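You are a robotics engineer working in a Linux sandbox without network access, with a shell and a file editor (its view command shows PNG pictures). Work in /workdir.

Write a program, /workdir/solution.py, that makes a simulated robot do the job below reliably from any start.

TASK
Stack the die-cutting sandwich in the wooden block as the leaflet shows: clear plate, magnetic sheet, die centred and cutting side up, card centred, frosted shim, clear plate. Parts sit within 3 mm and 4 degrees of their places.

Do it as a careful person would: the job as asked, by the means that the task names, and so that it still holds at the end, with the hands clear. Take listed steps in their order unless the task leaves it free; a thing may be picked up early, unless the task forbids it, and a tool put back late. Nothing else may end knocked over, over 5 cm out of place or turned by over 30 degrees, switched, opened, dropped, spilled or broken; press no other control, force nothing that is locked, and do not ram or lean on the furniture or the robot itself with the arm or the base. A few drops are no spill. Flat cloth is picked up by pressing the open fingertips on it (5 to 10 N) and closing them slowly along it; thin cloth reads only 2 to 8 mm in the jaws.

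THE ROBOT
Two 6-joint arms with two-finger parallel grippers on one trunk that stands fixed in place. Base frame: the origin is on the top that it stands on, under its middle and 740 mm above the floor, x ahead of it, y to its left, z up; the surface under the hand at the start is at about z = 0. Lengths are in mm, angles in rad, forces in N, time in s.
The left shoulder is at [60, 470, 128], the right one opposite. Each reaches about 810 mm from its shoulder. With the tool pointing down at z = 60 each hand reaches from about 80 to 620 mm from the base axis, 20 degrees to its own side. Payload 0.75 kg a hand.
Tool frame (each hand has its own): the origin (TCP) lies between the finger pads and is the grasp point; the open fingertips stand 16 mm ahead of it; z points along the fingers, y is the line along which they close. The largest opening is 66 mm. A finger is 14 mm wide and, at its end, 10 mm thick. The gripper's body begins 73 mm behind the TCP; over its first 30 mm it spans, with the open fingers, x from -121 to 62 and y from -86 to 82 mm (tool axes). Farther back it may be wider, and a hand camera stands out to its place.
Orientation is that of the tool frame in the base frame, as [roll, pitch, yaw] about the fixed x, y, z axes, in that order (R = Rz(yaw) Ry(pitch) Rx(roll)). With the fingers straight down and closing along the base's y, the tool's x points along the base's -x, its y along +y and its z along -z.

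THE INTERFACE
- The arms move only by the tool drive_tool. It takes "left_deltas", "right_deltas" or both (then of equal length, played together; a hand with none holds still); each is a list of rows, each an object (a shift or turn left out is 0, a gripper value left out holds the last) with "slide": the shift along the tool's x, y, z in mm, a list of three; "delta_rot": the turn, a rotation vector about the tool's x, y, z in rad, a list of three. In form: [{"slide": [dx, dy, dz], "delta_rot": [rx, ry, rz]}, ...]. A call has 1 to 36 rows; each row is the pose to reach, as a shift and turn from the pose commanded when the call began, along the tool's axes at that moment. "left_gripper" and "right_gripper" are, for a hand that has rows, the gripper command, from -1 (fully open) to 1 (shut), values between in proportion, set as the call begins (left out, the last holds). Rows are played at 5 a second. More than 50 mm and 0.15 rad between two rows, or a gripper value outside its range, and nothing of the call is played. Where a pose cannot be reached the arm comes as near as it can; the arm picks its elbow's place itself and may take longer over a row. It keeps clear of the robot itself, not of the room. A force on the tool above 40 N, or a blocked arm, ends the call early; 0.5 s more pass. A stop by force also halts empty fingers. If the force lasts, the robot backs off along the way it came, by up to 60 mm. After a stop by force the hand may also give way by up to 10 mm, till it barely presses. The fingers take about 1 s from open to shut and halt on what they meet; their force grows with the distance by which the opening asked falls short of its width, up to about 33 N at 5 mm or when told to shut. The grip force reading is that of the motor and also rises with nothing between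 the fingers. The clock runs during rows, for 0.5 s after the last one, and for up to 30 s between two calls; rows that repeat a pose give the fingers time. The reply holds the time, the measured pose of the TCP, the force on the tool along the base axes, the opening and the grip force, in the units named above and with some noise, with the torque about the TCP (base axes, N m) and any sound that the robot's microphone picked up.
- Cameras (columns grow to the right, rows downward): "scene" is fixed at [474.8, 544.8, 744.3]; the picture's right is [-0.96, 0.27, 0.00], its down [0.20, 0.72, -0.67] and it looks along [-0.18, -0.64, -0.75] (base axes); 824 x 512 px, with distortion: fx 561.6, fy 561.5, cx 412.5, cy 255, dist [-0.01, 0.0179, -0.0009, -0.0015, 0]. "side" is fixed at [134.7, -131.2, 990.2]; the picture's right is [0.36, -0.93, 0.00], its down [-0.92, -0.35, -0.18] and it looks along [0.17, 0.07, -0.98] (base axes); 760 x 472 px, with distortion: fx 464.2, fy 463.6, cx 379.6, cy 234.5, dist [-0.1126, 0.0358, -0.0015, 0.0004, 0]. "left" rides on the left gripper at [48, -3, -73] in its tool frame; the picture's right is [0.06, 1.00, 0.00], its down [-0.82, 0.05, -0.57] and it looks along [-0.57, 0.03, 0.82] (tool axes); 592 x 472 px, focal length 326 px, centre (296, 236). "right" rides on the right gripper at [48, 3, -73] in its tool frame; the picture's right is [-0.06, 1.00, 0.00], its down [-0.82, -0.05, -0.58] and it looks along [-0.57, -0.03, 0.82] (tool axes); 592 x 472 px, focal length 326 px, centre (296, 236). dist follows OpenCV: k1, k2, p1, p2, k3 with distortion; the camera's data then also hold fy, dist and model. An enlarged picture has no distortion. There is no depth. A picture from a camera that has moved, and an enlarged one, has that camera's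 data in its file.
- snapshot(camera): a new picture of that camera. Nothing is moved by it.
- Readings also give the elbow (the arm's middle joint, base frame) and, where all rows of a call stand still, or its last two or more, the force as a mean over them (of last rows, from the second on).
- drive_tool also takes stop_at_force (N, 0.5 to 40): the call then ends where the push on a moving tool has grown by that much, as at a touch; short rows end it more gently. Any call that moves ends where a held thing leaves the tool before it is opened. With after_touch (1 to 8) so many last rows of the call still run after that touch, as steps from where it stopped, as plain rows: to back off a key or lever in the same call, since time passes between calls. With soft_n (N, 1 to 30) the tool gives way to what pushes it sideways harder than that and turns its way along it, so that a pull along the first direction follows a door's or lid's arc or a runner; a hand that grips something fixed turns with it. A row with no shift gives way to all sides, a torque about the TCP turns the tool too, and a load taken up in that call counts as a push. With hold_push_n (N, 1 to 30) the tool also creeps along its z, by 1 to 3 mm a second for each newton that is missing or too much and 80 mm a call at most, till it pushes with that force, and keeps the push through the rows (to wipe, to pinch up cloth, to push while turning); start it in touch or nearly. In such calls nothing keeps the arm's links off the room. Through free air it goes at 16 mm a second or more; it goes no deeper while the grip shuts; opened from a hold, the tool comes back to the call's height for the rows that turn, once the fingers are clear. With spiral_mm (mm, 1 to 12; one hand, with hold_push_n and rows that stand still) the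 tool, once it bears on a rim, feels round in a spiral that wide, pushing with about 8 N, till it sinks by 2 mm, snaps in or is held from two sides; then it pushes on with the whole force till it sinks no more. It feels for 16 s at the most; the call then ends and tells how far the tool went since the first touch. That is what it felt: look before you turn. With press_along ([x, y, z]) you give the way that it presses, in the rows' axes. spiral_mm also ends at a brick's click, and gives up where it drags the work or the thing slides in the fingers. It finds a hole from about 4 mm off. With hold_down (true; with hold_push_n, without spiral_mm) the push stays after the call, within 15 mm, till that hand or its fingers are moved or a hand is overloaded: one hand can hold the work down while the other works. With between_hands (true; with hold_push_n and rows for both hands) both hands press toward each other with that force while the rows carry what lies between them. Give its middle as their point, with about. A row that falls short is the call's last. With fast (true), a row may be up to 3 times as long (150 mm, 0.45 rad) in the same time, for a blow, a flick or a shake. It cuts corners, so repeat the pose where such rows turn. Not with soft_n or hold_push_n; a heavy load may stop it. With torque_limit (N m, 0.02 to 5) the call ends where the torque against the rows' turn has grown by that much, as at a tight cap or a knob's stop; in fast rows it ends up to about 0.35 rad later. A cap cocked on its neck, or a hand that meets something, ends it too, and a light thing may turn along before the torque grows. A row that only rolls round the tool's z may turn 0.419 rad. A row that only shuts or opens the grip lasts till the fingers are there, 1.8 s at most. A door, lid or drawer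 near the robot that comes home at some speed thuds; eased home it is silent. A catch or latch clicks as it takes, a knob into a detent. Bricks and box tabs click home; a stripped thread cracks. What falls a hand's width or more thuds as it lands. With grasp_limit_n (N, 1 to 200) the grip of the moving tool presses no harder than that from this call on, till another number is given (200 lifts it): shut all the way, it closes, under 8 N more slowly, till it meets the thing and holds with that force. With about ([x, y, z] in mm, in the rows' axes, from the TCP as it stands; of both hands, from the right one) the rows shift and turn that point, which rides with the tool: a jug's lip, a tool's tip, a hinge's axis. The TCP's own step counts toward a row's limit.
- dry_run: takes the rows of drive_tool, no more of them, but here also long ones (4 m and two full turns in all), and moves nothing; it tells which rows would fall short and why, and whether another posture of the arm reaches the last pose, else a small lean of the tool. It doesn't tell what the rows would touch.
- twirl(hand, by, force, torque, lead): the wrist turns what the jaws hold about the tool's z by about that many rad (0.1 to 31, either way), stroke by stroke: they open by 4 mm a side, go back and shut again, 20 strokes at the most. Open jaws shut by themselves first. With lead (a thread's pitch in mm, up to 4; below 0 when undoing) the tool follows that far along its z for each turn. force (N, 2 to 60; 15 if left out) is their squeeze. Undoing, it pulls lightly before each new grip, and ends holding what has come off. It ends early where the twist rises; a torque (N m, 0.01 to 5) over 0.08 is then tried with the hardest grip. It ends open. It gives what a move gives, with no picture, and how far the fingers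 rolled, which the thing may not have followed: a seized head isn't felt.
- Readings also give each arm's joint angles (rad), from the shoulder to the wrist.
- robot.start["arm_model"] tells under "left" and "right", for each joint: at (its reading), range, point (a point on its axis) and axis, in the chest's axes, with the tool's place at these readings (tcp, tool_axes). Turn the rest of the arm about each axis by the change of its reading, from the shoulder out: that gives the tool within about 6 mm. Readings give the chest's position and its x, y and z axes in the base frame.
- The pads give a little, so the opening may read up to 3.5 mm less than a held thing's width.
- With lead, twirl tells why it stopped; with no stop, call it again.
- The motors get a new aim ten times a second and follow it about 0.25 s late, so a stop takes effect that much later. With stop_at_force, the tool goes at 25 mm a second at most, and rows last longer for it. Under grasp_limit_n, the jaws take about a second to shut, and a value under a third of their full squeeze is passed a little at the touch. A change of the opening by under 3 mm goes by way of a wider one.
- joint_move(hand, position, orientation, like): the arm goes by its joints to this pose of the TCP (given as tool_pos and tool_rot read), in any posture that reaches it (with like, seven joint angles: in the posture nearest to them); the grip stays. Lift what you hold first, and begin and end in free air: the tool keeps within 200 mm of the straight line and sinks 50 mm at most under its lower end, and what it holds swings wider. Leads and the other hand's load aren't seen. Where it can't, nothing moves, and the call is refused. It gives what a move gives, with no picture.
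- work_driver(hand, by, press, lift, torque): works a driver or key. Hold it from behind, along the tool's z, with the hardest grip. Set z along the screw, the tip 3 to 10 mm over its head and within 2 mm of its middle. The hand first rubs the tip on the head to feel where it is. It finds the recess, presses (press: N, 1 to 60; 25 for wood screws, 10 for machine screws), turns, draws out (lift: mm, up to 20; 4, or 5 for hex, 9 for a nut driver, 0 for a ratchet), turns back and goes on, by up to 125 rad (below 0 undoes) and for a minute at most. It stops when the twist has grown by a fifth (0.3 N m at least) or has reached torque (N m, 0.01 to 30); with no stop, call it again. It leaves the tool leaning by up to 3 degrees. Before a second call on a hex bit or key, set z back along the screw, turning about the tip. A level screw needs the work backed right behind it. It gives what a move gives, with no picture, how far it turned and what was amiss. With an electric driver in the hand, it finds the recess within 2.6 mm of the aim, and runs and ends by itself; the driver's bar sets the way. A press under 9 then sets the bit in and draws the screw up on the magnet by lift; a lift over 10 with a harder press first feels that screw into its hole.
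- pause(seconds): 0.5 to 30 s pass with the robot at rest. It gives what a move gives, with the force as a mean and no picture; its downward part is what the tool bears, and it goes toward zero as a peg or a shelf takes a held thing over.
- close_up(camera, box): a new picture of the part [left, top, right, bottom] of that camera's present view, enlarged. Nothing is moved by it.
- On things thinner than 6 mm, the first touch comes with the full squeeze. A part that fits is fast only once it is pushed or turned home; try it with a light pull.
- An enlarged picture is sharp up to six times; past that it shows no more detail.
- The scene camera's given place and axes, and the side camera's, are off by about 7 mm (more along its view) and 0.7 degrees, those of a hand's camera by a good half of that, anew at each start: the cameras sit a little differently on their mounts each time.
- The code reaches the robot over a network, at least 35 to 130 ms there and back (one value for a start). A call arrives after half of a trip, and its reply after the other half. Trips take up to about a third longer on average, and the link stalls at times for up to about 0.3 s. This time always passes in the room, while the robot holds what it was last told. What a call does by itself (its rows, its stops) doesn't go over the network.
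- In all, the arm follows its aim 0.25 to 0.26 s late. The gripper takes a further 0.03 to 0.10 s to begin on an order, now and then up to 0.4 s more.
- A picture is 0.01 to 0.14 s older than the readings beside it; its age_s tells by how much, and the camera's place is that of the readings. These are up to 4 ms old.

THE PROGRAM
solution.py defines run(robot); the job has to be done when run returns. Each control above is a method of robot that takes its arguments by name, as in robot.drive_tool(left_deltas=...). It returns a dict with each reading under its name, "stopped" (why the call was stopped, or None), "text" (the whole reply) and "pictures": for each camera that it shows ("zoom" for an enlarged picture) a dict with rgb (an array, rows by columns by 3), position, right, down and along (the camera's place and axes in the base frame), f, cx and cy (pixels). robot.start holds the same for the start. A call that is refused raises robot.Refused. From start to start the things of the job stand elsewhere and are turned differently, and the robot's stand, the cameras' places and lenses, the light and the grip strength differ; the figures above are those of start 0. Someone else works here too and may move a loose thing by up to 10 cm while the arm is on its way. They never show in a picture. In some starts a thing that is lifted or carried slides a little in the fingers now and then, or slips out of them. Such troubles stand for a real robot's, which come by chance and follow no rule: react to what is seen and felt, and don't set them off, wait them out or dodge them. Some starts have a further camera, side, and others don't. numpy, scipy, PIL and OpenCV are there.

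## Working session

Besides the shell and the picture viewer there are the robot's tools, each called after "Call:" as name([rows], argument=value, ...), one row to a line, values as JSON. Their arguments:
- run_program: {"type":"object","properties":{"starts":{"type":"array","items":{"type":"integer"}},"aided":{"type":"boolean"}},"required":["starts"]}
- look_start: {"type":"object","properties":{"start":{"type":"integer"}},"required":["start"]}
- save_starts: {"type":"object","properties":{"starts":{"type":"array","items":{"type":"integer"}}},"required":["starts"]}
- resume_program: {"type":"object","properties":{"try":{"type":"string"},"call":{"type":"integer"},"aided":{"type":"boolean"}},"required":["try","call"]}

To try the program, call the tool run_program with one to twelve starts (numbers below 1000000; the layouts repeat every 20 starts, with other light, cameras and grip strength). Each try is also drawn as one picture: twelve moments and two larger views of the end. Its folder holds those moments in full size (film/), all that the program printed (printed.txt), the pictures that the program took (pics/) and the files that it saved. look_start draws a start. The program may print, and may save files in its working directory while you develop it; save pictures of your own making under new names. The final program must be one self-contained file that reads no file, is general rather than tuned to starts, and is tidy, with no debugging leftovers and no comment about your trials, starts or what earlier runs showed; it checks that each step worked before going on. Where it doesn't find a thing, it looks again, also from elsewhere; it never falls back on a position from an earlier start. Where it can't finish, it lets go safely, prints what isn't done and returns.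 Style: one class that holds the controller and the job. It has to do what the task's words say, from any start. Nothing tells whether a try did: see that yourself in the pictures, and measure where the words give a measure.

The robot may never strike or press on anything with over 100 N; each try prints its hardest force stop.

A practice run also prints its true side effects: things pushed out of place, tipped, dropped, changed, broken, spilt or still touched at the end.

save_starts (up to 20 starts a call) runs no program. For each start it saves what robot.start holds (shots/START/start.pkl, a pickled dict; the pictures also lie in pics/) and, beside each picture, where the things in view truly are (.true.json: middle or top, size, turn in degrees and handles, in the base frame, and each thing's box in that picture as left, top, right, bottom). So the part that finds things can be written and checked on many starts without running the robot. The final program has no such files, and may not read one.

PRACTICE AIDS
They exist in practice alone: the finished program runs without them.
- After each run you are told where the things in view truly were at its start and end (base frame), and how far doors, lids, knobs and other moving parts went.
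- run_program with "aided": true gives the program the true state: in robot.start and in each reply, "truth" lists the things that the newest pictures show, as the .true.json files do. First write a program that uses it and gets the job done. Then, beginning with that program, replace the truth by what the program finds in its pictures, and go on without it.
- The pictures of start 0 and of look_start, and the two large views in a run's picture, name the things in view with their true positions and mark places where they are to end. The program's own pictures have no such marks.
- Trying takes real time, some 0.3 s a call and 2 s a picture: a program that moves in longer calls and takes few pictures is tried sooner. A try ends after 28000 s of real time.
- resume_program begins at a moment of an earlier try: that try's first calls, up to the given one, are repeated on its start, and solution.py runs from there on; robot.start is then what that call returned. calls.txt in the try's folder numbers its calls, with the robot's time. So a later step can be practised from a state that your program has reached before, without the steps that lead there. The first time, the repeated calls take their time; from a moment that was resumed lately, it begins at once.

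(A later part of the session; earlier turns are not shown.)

```bash
cd /workdir && cat harness.py dev.py t8.py t9.py e2.py; ls runs
```

```text
import pickle, traceback
np.set_printoptions(precision=2, suppress=True, linewidth=220)
LOG, STATES, RESUME = [], {}, None


class Spy:
    def __init__(self, robot):
        self.robot, self.start, self.Refused, self.seen, self.n = robot, robot.start, robot.Refused, {}, 0

    def __getattr__(self, name):
        def call(**k):
            r = getattr(self.robot, name)(**k)
            self.n += 1
            if r.get('stopped') or 'sound' in r['text'].lower() or 'thud' in r['text'].lower():
                print('   !!', self.n, name, r.get('stopped'), [l for l in r['text'].split('\n') if 'sound' in l.lower() or 'thud' in l.lower()])
            things = r.get('truth') or []
            blk = [t for t in things if 'block' in t['name']]
            if blk:
                self.block = blk[0]
            if things and hasattr(self, 'block'):
                a = np.radians(self.block['yaw'])
                for t in things:
                    d = np.array(t['centre']) - self.block['centre']
                    u, v = d[0] * np.cos(a) + d[1] * np.sin(a), -d[0] * np.sin(a) + d[1] * np.cos(a)
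                    key = t['name'].split()[-1] + ('2' if 'plate' in t['name'] and t['foot_top_z'][0] > 39 else '')
                    now = (*t['centre'], t['yaw'], t['tilt'])
                    if (key == 'block' or abs(u) < 30 and abs(v) < 30 and t['foot_top_z'][0] < 47) and self.seen.get(key) != now:
                        self.seen[key] = now
                        print('      >>', self.n, name, key, now if key == 'block' else '(%.1f %.1f) z %s yaw %.0f tilt %s' % (u, v, t['foot_top_z'], wrap(t['yaw'] - self.block['yaw'], 180), t['tilt']))
            return r
        return call


class Traced(Sandwich):
    def note(self, *a):
        a = [round(float(x), 2) if isinstance(x, (float, np.floating)) else x for x in a]
        print('%.0f' % self.state['time_s'], *a)

    def keep(self):
        import copy
        STATES[self.robot.n] = copy.deepcopy({k: v for k, v in self.__dict__.items() if k not in ('robot', 'state')})
        STATES[self.robot.n]['state'] = {k: v for k, v in self.state.items() if k not in ('pictures', 'text', 'truth')}

    def drive(self, *a, **k):
        try:
            return super().drive(*a, **k)
        finally:
            self.keep()

    def look(self, hand, *a, **k):
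        pics = super().look(hand, *a, **k)
        LOG.append(dict(pics=[{k: v for k, v in p.items() if k not in ('tones', 'soft')} for p in pics], hand=hand, tip=self.tip(hand), poses=dict(self.poses), base=self.base,
                        who=' '.join(f.name for f in traceback.extract_stack()[-3:-1]), t=self.state['time_s']))
        self.note('look #%d' % (len(LOG) - 1), 'c%d' % self.robot.n, LOG[-1]['who'], pics[0]['sure'], self.error[hand][:3], np.degrees(self.error[hand][3:]), 'tip', self.tip(hand)[:3, 3], 'gap', self.gap(hand))
        return pics


def run(robot):
    import io, sys, contextlib
    out = io.StringIO()
    with contextlib.redirect_stdout(out):
        try:
            if RESUME:
                x = Traced.__new__(Traced); x.__dict__.update(pickle.loads(RESUME)); x.robot = Spy(robot)
                if 'left_tool_pos' in robot.start: x.state = robot.start
                experiment(x)
            else:
                Traced(Spy(robot)).run()
        except Exception:
            traceback.print_exc(file=out)
    open('trace.txt', 'w').write(out.getvalue())
    pickle.dump(LOG, open('log.pkl', 'wb'))
    pickle.dump(STATES, open('states.pkl', 'wb'))
    print('\n'.join(l for l in out.getvalue().split('\n') if l and not l[0].isdigit() and '>>' not in l)[-600:])
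import pickle,sys,time
exec(open('/workdir/geo.py').read()+open('/workdir/vis.py').read())
np.set_printoptions(precision=2,suppress=True,linewidth=220)
from mont import mont
def draw(pic,kind,T,solids=(),scale=2,img=None,col=(0,0,255)):
    if img is None: img=cv2.resize(pic['rgb'][:,:,::-1],None,fx=scale,fy=scale,interpolation=cv2.INTER_CUBIC)
    view=inverse(pic['pose'])@T; P,_=outline(kind,inverse(view)[:3,3])
    k=in_sight(pic,carry(T,P),list(solids)+(boxes(kind,T,-0.3) if kind=='block' else []))
    for u,v in pixels(pic,carry(view,P[k])): cv2.circle(img,(int(u*scale*16-8),int(v*scale*16-8)),18,col,-1,cv2.LINE_AA,4)
    return img
def rel(A,B):
    D=inverse(A)@B; return np.r_[D[:3,3],np.degrees(Rotation.from_matrix(D[:3,:3]).as_rotvec())]
from dev import *
L=pickle.load(open(sys.argv[1]+'/log.pkl','rb')); ims=[]
for j in sys.argv[2:]:
    z=j.endswith('z'); j=int(j.rstrip('z')); im=L[j]['pics'][-1 if z else 0]['rgb'][:,:,::-1].copy(); cv2.putText(im,'#%d'%j,(5,20),0,.7,(0,0,255),2); ims.append(im)
mont(ims,'tmp/j1.png',min(len(ims),3 if len(ims)!=4 else 2),None)
from dev import *
import dev
L=pickle.load(open(sys.argv[1]+'/log.pkl','rb'))
def es(pic,kind,uv,normal,offsets):
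    t=cv2.GaussianBlur(tones(pic),(0,0),1.0)
    a,b=[sample(t,uv[:,None]+normal[:,None]*(offsets+s*1.5)[:,None]) for s in (-1,1)]
    d=(b-a)[...,1]; return np.maximum(d,0)/0.015*(abs((b-a)[...,0])<(0.06 if pic.get('under') else 9))
dev.edge_strength=es
for j in map(int,sys.argv[2:]):
    e=L[j]; p=e['pics'][0]; p['under']=j>40; B=e['poses']['block']@shift(z=32)
    F,q=fit([p],'card',B,(10,5,0,0,0,.08)); print(j,e['t'],e['who'],rel(B,F),q)


def experiment(x):
    h = 'left'; rng = np.random.default_rng(0); DATA = []
    drive = x.drive
    def logged(hand, aims, **k):
        drive(hand, aims, **k); DATA.append(dict(tag=TAG[0], aim=x.aim[h], read=x.read(h), J=x.jacobian(h), q=x.state[h + '_joint angles'], t=x.state['time_s']))
    x.drive = logged; TAG = ['']
    for P in ((-45, 0, 70), (75, -45, 40)):
        G0 = level(*P, -np.pi / 2) @ frame(DOWN)
        x.travel(h, shift(z=15) @ G0)
        for opt in 'ABCDE':
            E = []
            for k in range(5):
                G = shift(*rng.normal(0, 1, 3)) @ G0
                TAG[0] = 'align'; x.align(h, shift(z=15) @ G, 1.5, 3); TAG[0] = 'glide'; x.glide(h, G); TAG[0] = opt
                a = x.tip(h); J = x.jacobian(h); band = x.friction(h)[1]; aim = x.aim[h]
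                g = x.jaws(h, 40 if x.gap(h) > 48 else 56)
                if opt == 'A': g = {}
                if opt == 'C': aim = nudged(aim, -J @ (band * (0, .7, .7, 0, -.7, 0)))
                if opt == 'D': aim = shift(z=1.0) @ aim
                if opt == 'E': aim = nudged(aim, -J @ (band * (0, .5, 0, 0, 0, 0)))
                x.drive(h, [aim] * 4, **g)
                E.append(np.r_[twist(G, a)[:3], twist(a, x.tip(h))[:3], np.linalg.solve(J, twist(a, x.tip(h))) * 1000])
            print(P, opt); print(np.array(E))
    pickle.dump(DATA, open('data.pkl', 'wb'))
002_start10
003_start10
004_start10
005_start18
006_start10
007_start10
007_start18
008_start10
009_start10
010_start10
011_start10
012_start10
013_start10
014_start10
015_start10
016_start10
016_start18
016_start6
017_start18
018_start18
019_start18
```

View /workdir/start0/pics/000_scene.png

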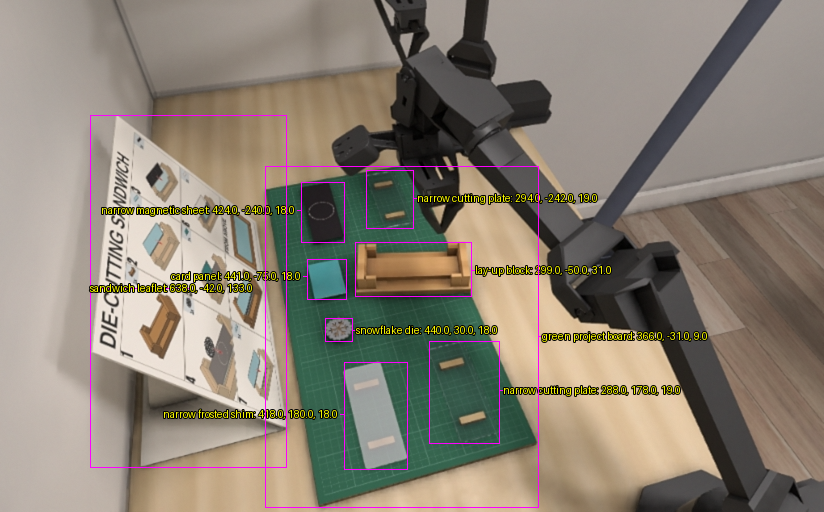

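```bash
cd /workdir && ls runs/016_start6 && head -c 14000 runs/016_start6/trace.txt; cat runs/016_start6/printed.txt | tail -30
```

```text
calls.txt
film
film.png
log.pkl
pics
printed.txt
solution.py
trace.txt
      >> 1 drive_tool block (221.0, 56.0, 31.0, 78.0, 0)
8 survey plate [(np.float32(1.3), array([ -76., -216.])), (np.float32(1.07), array([-76., 220.])), (np.float32(0.7), array([-76., 170.]))]
8 survey magnet [(np.float32(0.83), array([  56., -214.])), (np.float32(0.63), array([-212.,  204.])), (np.float32(0.59), array([-222.,  154.]))]
8 survey die [(np.float32(0.87), array([79., 65.])), (np.float32(0.49), array([ 177., -205.])), (np.float32(0.45), array([237.,   9.]))]
8 survey card [(np.float32(0.84), array([ 80., -44.])), (np.float32(0.17), array([ 82., -94.])), (np.float32(0.17), array([80.,  6.]))]
8 survey shim [(np.float32(0.68), array([ 58., 216.])), (np.float32(0.51), array([ 232., -146.])), (np.float32(0.48), array([184.,  46.]))]
8 survey block [(np.float32(0.78), array([-45.,  -9.])), (np.float32(0.32), array([-57., -71.])), (np.float32(0.31), array([-33.,  41.]))]
8 plan lower plate (np.float64(1.8491158541505868), 'right', np.int64(-20), np.float64(0.17453292519943295), array([330.95, 527.88]))
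21 look #0 c5 run locate True [0.   0.   3.08] [2.1  1.08 1.76] tip [-61.79 -56.59 116.3 ] gap 65.9
21 locate block [-48.8  -13.78   0.  ] 77.69 0.86 6.11
24 look #1 c7 run locate True [0.02 1.25 1.94] [1.98 0.78 1.33] tip [ -77.03 -252.41   73.46] gap 65.9
24 locate lower plate [ -74.26 -210.15    8.  ] 89.9 0.61 6.1
26 look #2 c9 run pick True [1.02 0.12 3.15] [1.82 0.21 1.2 ] tip [ -72.61 -229.19   42.09] gap 65.9
26 hover lower plate [ -75.14 -209.61    8.  ] 0.49
29 align 0 [-1.92 -2.61 -5.93] [-0.99  0.88 -0.02] [  2.79  11.88   6.32  13.97  -1.16 -13.47]
31 align 1 [ 0.34 -0.17  0.86] [-0.12 -0.02 -0.02] [  2.71  10.47   4.26  10.57   3.91 -10.82]
31 look #3 c12 run pick True [1.3  0.56 2.85] [1.91 0.16 1.03] tip [ -75.15 -229.     18.69] gap 65.9
31 glide [  0.06  -0.61 -12.84] [-0.21  0.03  0.15] [  2.71  10.47   4.26  10.57   3.91 -10.82]
32 glide [ 0.36  0.19 -8.84] [-0.21  0.04 -0.25] [ -7.66  14.39   3.43  11.5    1.12 -15.1 ]
33 glide [ 0.06  0.49 -3.94] [-0.21  0.04 -0.25] [ -6.87  14.57   1.17  11.28   3.16 -14.2 ]
34 glide [-0.11  0.12 -1.54] [-0.1  -0.07 -0.27] [ -6.21  12.01   3.     9.99   1.14 -12.61]
35 glide [-0.41  0.67  0.56] [ 0.07 -0.08 -0.21] [ -5.54  10.     2.65  11.98   0.91 -14.28]
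37 jaws [ -75.36 -231.97    5.2 ]
37 look #4 c19 run pick True [1.45 0.67 2.78] [1.94 0.16 0.98] tip [ -75.2  -231.87    5.12] gap 55.2
37 shut lower plate [ -74.96 -209.16    8.  ] 0.92 55.2 [-2.8  -0.5  -0.4   0.01 -0.01  0.01]
44 look #5 c24 place check True [0.21 0.22 4.08] [1.99 0.68 1.58] tip [-52.7  -40.88  69.63] gap 55.2
44 block [-0.14 -0.17  0.    0.    0.   -0.  ] 0.7
44 held [-0.23 -0.66  0.35 -0.    0.   -0.  ] 0.85
48 align 0 [-0.63 -1.36 -6.79] [-0.79  0.55  0.07] [ 3.56  4.33  4.42 10.1  -2.85  1.02]
50 align 1 [-0.85  0.82  1.29] [ 0.2  -0.06  0.15] [ 5.66  2.07  4.39  9.66 -3.91  0.29]
50 look #6 c28 place check True [-0.14  0.56  4.08] [1.91 0.68 1.48] tip [-53.33 -36.42  46.83] gap 55.2
50 block [-0.15 -0.34  0.    0.    0.    0.  ] 0.44
50 held [-0.2  -0.07  0.63 -0.01  0.   -0.  ] 0.74
50 glide [ -0.49   0.48 -23.11] [ 0.28 -0.06  0.25] [ 5.66  2.07  4.39  9.66 -3.91  0.29]
52 glide [  0.21  -0.42 -20.01] [ 0.28 -0.06  0.25] [  4.64   2.62  10.06   9.83 -10.14  -0.84]
53 glide [ -0.29  -0.72 -14.81] [ 0.28 -0.06  0.25] [ -4.26   0.23  13.57  11.2  -11.28 -10.35]
      >> 31 drive_tool plate2 (0.0 0.0) z [46.0, 49.0] yaw -1 tilt 0
54 glide [ -0.3   -0.63 -10.51] [ 0.22 -0.05  0.31] [ -4.21   0.21  15.69  11.33 -12.38 -11.5 ]
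      >> 32 drive_tool plate2 (0.0 0.0) z [43.0, 47.0] yaw -1 tilt 0
55 glide [-0.02 -0.06 -7.71] [0.12 0.03 0.26] [ -4.71   2.28  11.72  12.22  -8.42 -11.53]
      >> 33 drive_tool plate2 (-1.0 -0.2) z [42.0, 45.0] yaw -1 tilt 0
56 glide [-0.11 -0.13 -6.31] [0.23 0.01 0.26] [ -4.65   0.4   15.08  12.43 -11.87 -11.55]
      >> 34 drive_tool plate2 (-1.0 -0.2) z [40.0, 44.0] yaw -1 tilt 0
57 glide [ 0.08  0.04 -4.71] [0.12 0.03 0.26] [ -4.84   1.92  11.18  12.33  -7.51 -11.81]
57 look #7 c36 place check True [0.24 0.61 4.08] [1.99 0.66 1.46] tip [-53.52 -35.92  28.43] gap 55.2
57 block [-0.07  0.07  0.    0.    0.    0.  ] 0.82
57 held [-0.38 -1.15  0.4   0.   -0.   -0.  ] 0.89
57 glide [-0.3  -0.01 -4.71] [0.04 0.05 0.28] [ -4.84   1.92  11.18  12.33  -7.51 -11.81]
      >> 37 drive_tool plate (-1.0 -0.2) z [39.0, 42.0] yaw -1 tilt 0
59 glide [-0.3  -0.01 -3.01] [0.04 0.05 0.28] [ -4.86   1.6   11.42  12.38  -7.42 -11.87]
60 glide [-0.3  -0.01 -2.71] [0.04 0.05 0.28] [ -4.84   2.58  13.24  12.37 -10.22 -11.88]
      >> 39 drive_tool plate (-1.0 -0.2) z [37.0, 41.0] yaw -1 tilt 0
61 glide [-0.41 -0.05 -1.81] [-0.07  0.07  0.22] [ -4.53   3.91  11.78  12.01  -8.1  -10.48]
61 tip [-53.41 -35.89  25.53]
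      >> 40 drive_tool plate (-1.0 -0.2) z [35.0, 38.0] yaw 0 tilt 0
63 jaws [-54.07 -36.86  25.03]
65 look #8 c43 run place True [0.37 0.3  3.75] [1.98 0.6  1.51] tip [-54.06 -35.48  47.89] gap 65.9
66 look #9 c45 run place True [0.13 0.56 2.62] [2.17 1.16 1.76] tip [-60.84 -75.16  98.93] gap 65.9
66 plan magnet (np.float64(1.1782255589079373), 'right', np.int64(-20), np.float64(0.08726646259971647), array([411.76, 530.48]))
69 look #10 c47 run locate True [1.82 0.19 1.23] [2.08 0.34 1.41] tip [  58.21 -252.08   74.17] gap 65.9
69 locate magnet [  55.09 -209.85    8.  ] 90.05 0.96 4.25
71 look #11 c49 run pick True [2.29 0.12 1.58] [ 2.08 -0.06  1.25] tip [  59.3  -230.75   44.74] gap 65.9
71 hover magnet [  55.11 -209.93    8.  ] 0.97
74 align 0 [-2.46 -3.34 -6.59] [-0.98  0.82  0.04] [ 4.7   6.5  10.13  3.67 -1.58 -6.4 ]
76 align 1 [ 1.66  1.23 -0.12] [-0.01  0.01 -0.15] [ 4.04 12.02  2.21  2.69  0.87 -4.15]
76 look #12 c52 run pick True [2.4  0.02 1.9 ] [ 1.96 -0.02  1.2 ] tip [  53.56 -231.26   21.07] gap 65.9
76 glide [  1.55   1.33 -14.44] [ 0.11 -0.03 -0.1 ] [ 4.04 12.02  2.21  2.69  0.87 -4.15]
77 glide [ 1.26  0.06 -8.44] [ 0.23 -0.08 -0.22] [ 2.23  9.27  2.65  3.39  1.01 -4.3 ]
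78 glide [ 0.51 -0.74 -4.94] [ 0.23  0.05 -0.67] [-7.67 10.1   4.16  5.29  0.09 -7.38]
79 glide [ 0.01 -0.74 -3.04] [ 0.23  0.05 -0.67] [-8.25  9.86  6.81  5.39 -2.3  -8.12]
80 glide [-0.71  0.06 -1.74] [ 0.23  0.12 -0.66] [-6.95 10.08  7.36  6.41 -2.3  -7.44]
81 glide [-0.3  -0.14 -0.04] [ 0.23  0.12 -0.61] [ 3.81  8.84  7.78  5.99 -1.79  2.55]
83 jaws [  53.54 -230.22    6.28]
83 look #13 c60 run pick True [2.33 0.25 2.  ] [ 2.05 -0.06  1.18] tip [  53.47 -229.99    6.38] gap 55.4
83 shut magnet [  53.73 -210.08    8.  ] 0.99 55.4 [ 0.06 -0.37 -0.35  0.01 -0.    0.02]
90 look #14 c65 place check True [0.04 0.37 3.59] [2.01 0.89 1.65] tip [-52.59 -36.84  71.18] gap 55.4
90 block [0. 0. 0. 0. 0. 0.] 0.0
90 held [ 0.01  0.18 -0.21  0.   -0.   -0.  ] 0.99
93 align 0 [-0.79 -3.23 -8.84] [-1.04  0.66  0.14] [ 2.55  2.39 14.38 10.43 -6.24 -0.55]
96 align 1 [-0.13  0.34  0.82] [-0.06  0.06 -0.21] [ 3.07  3.78  9.55 10.06 -1.28  3.07]
96 look #15 c69 place check True [-0.12  0.64  3.65] [1.92 0.88 1.62] tip [-53.14 -33.31  48.62] gap 55.4
96 block [-0.07  0.11  0.    0.    0.    0.  ] 0.92
96 held [-0.11 -0.1  -0.25  0.   -0.    0.  ] 0.99
96 glide [  0.02   0.08 -18.4 ] [ 0.03  0.07 -0.18] [ 3.07  3.78  9.55 10.06 -1.28  3.07]
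98 glide [  0.33   0.72 -13.2 ] [ 0.2   0.04 -0.19] [ 2.77  4.37  7.98 10.37 -3.3   2.58]
98 glide [ 0.33  0.42 -8.2 ] [ 0.2   0.04 -0.19] [ 2.59  4.73  4.26 10.43  0.04  2.23]
      >> 72 drive_tool sheet (-1.2 0.8) z [46.0, 48.0] yaw 0 tilt 0
100 glide [ 0.57  0.6  -5.52] [ 0.47 -0.08 -0.2 ] [ 2.5   1.76  6.01  9.83 -3.79  2.34]
      >> 73 drive_tool sheet (-0.2 1.0) z [46.0, 48.0] yaw 0 tilt 0
100 glide [ 0.56  0.37 -5.11] [ 0.35 -0.05 -0.31] [-7.33  2.97  4.17 10.04 -1.24 -5.58]
      >> 74 snapshot sheet (-0.2 1.0) z [46.0, 47.0] yaw 0 tilt 0
100 look #16 c75 place check True [-0.05  0.56  3.85] [1.99 0.89 1.52] tip [-53.61 -33.68  35.53] gap 55.4
100 block [-0.06 -0.01  0.    0.    0.    0.  ] 0.89
100 held [ 0.02  0.21 -0.27  0.   -0.    0.  ] 0.5
100 glide [ 0.49  0.45 -5.31] [ 0.28 -0.07 -0.21] [-7.33  2.97  4.17 10.04 -1.24 -5.58]
      >> 76 drive_tool sheet (0.2 -1.0) z [45.0, 47.0] yaw 0 tilt 0
103 glide [-0.6   0.09 -4.9 ] [ 0.05 -0.08 -0.15] [-5.44  6.47  2.93  8.63  0.43 -4.35]
      >> 77 drive_tool sheet (0.0 0.0) z [42.0, 44.0] yaw 0 tilt 0
104 glide [-0.4   0.25 -2.11] [ 0.28 -0.07 -0.15] [ 2.95  2.94  5.62  9.6  -2.56  3.76]
      >> 78 drive_tool sheet (0.2 -1.0) z [42.0, 43.0] yaw 0 tilt 0
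105 glide [-0.4  -0.05 -1.51] [ 0.29 -0.07 -0.1 ] [ 3.47  2.17  7.03  9.63 -3.21  3.25]
105 tip [-52.71 -33.18  31.73]
      >> 79 drive_tool sheet (0.0 0.0) z [38.0, 39.0] yaw 0 tilt 0
106 jaws [-53.38 -34.41  29.75]
108 look #17 c82 run place True [-0.09  0.2   3.37] [1.94 0.9  1.57] tip [-52.77 -31.37  55.14] gap 66.0
110 look #18 c84 run place True [0.22 0.57 2.84] [2.14 1.15 1.76] tip [-60.08 -69.53 103.09] gap 66.0
110 plan die (np.float64(0.0), 'left', np.int64(0), np.float64(0.0), array([465.16, 472.3 ]))
121 look #19 c88 run locate True [9.25 0.02 0.76] [ 1.2  -0.18 -1.87] tip [-25.31  49.12 108.97] gap 66.0
121 locate block [-48.85 -13.9    0.  ] 77.65 0.88 0.13
126 look #20 c90 run locate True [ 7.29 -0.79 -0.01] [ 1.23  0.13 -1.91] tip [87.95 64.64 80.8 ] gap 66.0
126 locate die [75.14 60.06  8.  ] 0.0 1.0 6.26
131 look #21 c92 run pick True [ 7.19 -0.5  -0.07] [ 1.19  0.09 -2.06] tip [78.55 60.86 45.45] gap 54.1
131 hover die [75.08 60.15  8.  ] 0.84
134 align 0 [-1.23  2.15 -7.23] [ 0.98  0.66 -0.16] [ 5.21  9.32  4.81  2.56 -1.72 -8.44]
136 align 1 [0.34 0.48 0.03] [0.01 0.02 0.13] [ 4.27  8.58  5.98  1.7  -1.87 -6.44]
136 look #22 c95 run pick True [ 7.18 -0.44  0.16] [ 1.2   0.1  -2.22] tip [74.72 59.72 21.4 ] gap 54.1
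136 glide [  0.35   0.43 -14.2 ] [-0.    0.01  0.3 ] [ 4.27  8.58  5.98  1.7  -1.87 -6.44]
137 glide [ 0.32  0.63 -9.4 ] [-0.   -0.    1.04] [-6.42  8.35  7.15  1.59 -2.82 -4.11]
138 glide [ 0.02  0.63 -5.2 ] [-0.   -0.    1.04] [-6.92  8.17  9.37  1.62 -4.86 -4.66]
139 glide [ 0.22  0.63 -2.2 ] [-0.   -0.    1.04] [-7.92  7.1   9.7   1.63 -4.1  -5.67]
140 glide [-0.38 -0.8  -0.9 ] [-0.12 -0.    1.04] [-6.33  7.62  8.89  2.99 -5.39 -4.75]
141 glide [-0.04 -0.8   0.8 ] [-0.12 -0.13  1.04] [ 5.46  6.69  7.47  0.81 -4.53  8.13]
143 jaws [72.68 60.7   6.01]
143 look #23 c103 run pick True [ 7.19 -0.42 -0.01] [ 1.2   0.16 -2.24] tip [72.69 60.72  5.84] gap 41.6
143 shut die [72.68 59.95  8.  ] 0.64 41.6 [-0.75 -0.03 -1.36 -0.01 -0.01 -0.  ]
149 look #24 c108 place check True [9.18 0.04 0.96] [ 1.11 -0.25 -2.  ] tip [-44.49 -10.1   67.32] gap 41.6
149 block [ 0.03 -0.13  0.    0.    0.    0.  ] 0.76
149 held [-0.12  0.13  0.36 -0.01  0.   -0.  ] 0.67
152 align 0 [-1.06  1.34 -5.93] [1.01 0.55 0.05] [5.06 8.61 1.5  7.51 1.48 4.24]
155 align 1 [0.95 0.2  1.12] [-0.2  -0.13 -0.12] [ 3.73  4.92  3.54  5.7  -0.7   1.9 ]
155 look #25 c112 place check True [ 8.89 -0.38  0.72] [ 1.03 -0.36 -2.1 ] tip [-49.92 -13.78  47.49] gap 41.6
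155 block [ 0.1  -0.16  0.    0.    0.    0.  ] 0.78
155 held [ 0.03  0.23  0.44 -0.01  0.    0.  ] 0.78
155 glide [  1.24   0.62 -16.55] [-0.11 -0.02 -0.03] [ 3.73  4.92  3.54  5.7  -0.7   1.9 ]
157 glide [ -0.37   0.99 -14.14] [ 0.13 -0.02  0.03] [-4.    7.81  8.21  4.4  -4.19 -4.48]
158 glide [-0.68 -0.04 -9.45] [0.01 0.01 0.03] [-4.59  7.12  8.95  5.57 -5.91 -5.6 ]
159 glide [-0.58 -0.34 -6.15] [0.01 0.01 0.03] [ 4.48  6.33  6.37  5.54 -2.71  3.48]
160 glide [-0.58 -0.14 -4.95] [0.01 0.01 0.03] [ 5.34  5.96  6.77  5.53 -2.76  4.34]
160 look #26 c118 place check True [ 8.74 -0.28  0.77] [ 1.11 -0.29 -2.13] tip [-48.26 -12.91  35.94] gap 41.6
160 block [ 0.04 -0.08  0.    0.    0.    0.  ] 0.78
160 held [ 0.07  0.11  0.24 -0.01  0.    0.  ] 0.84
160 glide [-0.43 -0.24 -5.  ] [-0.07 -0.06  0.07] [ 5.34  5.96  6.77  5.53 -2.76  4.34]
      >> 119 drive_tool die (0.0 0.0) z [45.0, 48.0] yaw 0 tilt 0
162 glide [-0.43 -0.04 -3.3 ] [-0.07 -0.06  0.07] [ 5.95  5.67  7.43  5.54 -3.14  4.91]
      >> 120 drive_tool die (0.0 0.0) z [44.0, 46.0] yaw 0 tilt 0
162 glide [-0.22 -0.31 -2.19] [ 0.04 -0.08  0.07] [ 6.9   7.83  4.63  4.36 -0.83  6.36]
      >> 121 drive_tool die (-0.2 1.0) z [43.0, 46.0] yaw 0 tilt 0
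163 glide [ 0.57 -0.14 -1.6 ] [-0.07 -0.06  0.07] [ 5.1   7.71  5.2   5.57 -2.95  4.02]
163 tip [-49.26 -13.01  32.54]
      >> 122 drive_tool die (-1.6 2.7) z [39.0, 41.0] yaw 0 tilt 0
165 jaws [-49.76 -11.15  31.66]
167 look #27 c125 run place True [ 8.95 -0.4   0.66] [ 1.06 -0.33 -2.03] tip [-49.06 -15.04  56.32] gap 52.3
169 look #28 c127 run place True [ 9.16 -0.58  0.05] [ 1.12 -0.2  -1.96] tip [-38.66  40.86 104.21] gap 52.3
169 plan card (np.float64(0.042552369533063385), 'left', np.float64(-5.0), np.float64(0.0), array([546.01, 469.09]))
171 look #29 c129 run locate True [ 7.49  0.26 -0.06] [ 1.15 -0.16 -1.74] tip [ 75.67 -39.86  84.5 ] gap 65.7
171 locate card [ 75.04 -44.75   8.  ] 89.97 1.0 5.02
172 look #30 c131 run pick True [ 7.4  -0.25  0.83] [ 1.18 -0.17 -1.88] tip [ 76.47 -41.22  51.17] gap 65.7
172 hover card [ 75.03 -44.78   8.  ] 1.0
175 align 0 [-0.68  2.58 -8.53] [1.   0.45 0.06] [ 4.86  5.39  8.37  1.78 -4.89 -5.07]
177 align 1 [-0.82  0.4  -0.77] [ 0.03  0.28 -0.05] [ 4.44  4.56 12.52  5.13 -5.46 -7.04]
177 look #31 c134 run pick True [ 7.42 -0.62  0.22] [ 1.22 -0.17 -1.95] tip [ 75.86 -40.56  20.66] gap 65.7
177 glide [ -0.83   0.78 -14.16] [-0.02  0.28  0.02] [ 4.44  4.56 12.52  5.13 -5.46 -7.04]
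178 glide [ 0.27  0.54 -8.67] [-0.13  0.28  0.13] [ 2.89  3.01 13.69  6.23 -6.81 -6.98]
179 glide [ 0.18  0.33 -4.27] [-0.19  0.16  0.59] [-5.09  1.3  16.64  4.97 -9.9  -6.64]
180 glide [ 0.48 -0.47 -1.67] [-0.19  0.16  0.59] [-5.45  3.64 10.8   4.96 -6.41 -7.02]
181 glide [ 0.35 -0.36 -0.87] [-0.13  0.21  0.71] [-5.71  5.54  9.07  5.28 -5.2  -5.39]
182 glide [ 0.14 -0.26 -0.47] [-0.13  0.27  0.71] [-5.95  6.29  9.32  6.19 -5.69 -5.94]
183 glide [ 0.47 -0.47  0.83] [-0.19  0.15  0.71] [-5.77  5.48  7.94  4.92 -5.39 -5.36]
185 jaws [ 74.38 -37.85   4.48]
185 look #32 c143 run pick True [ 7.43 -0.54  0.3 ] [
```

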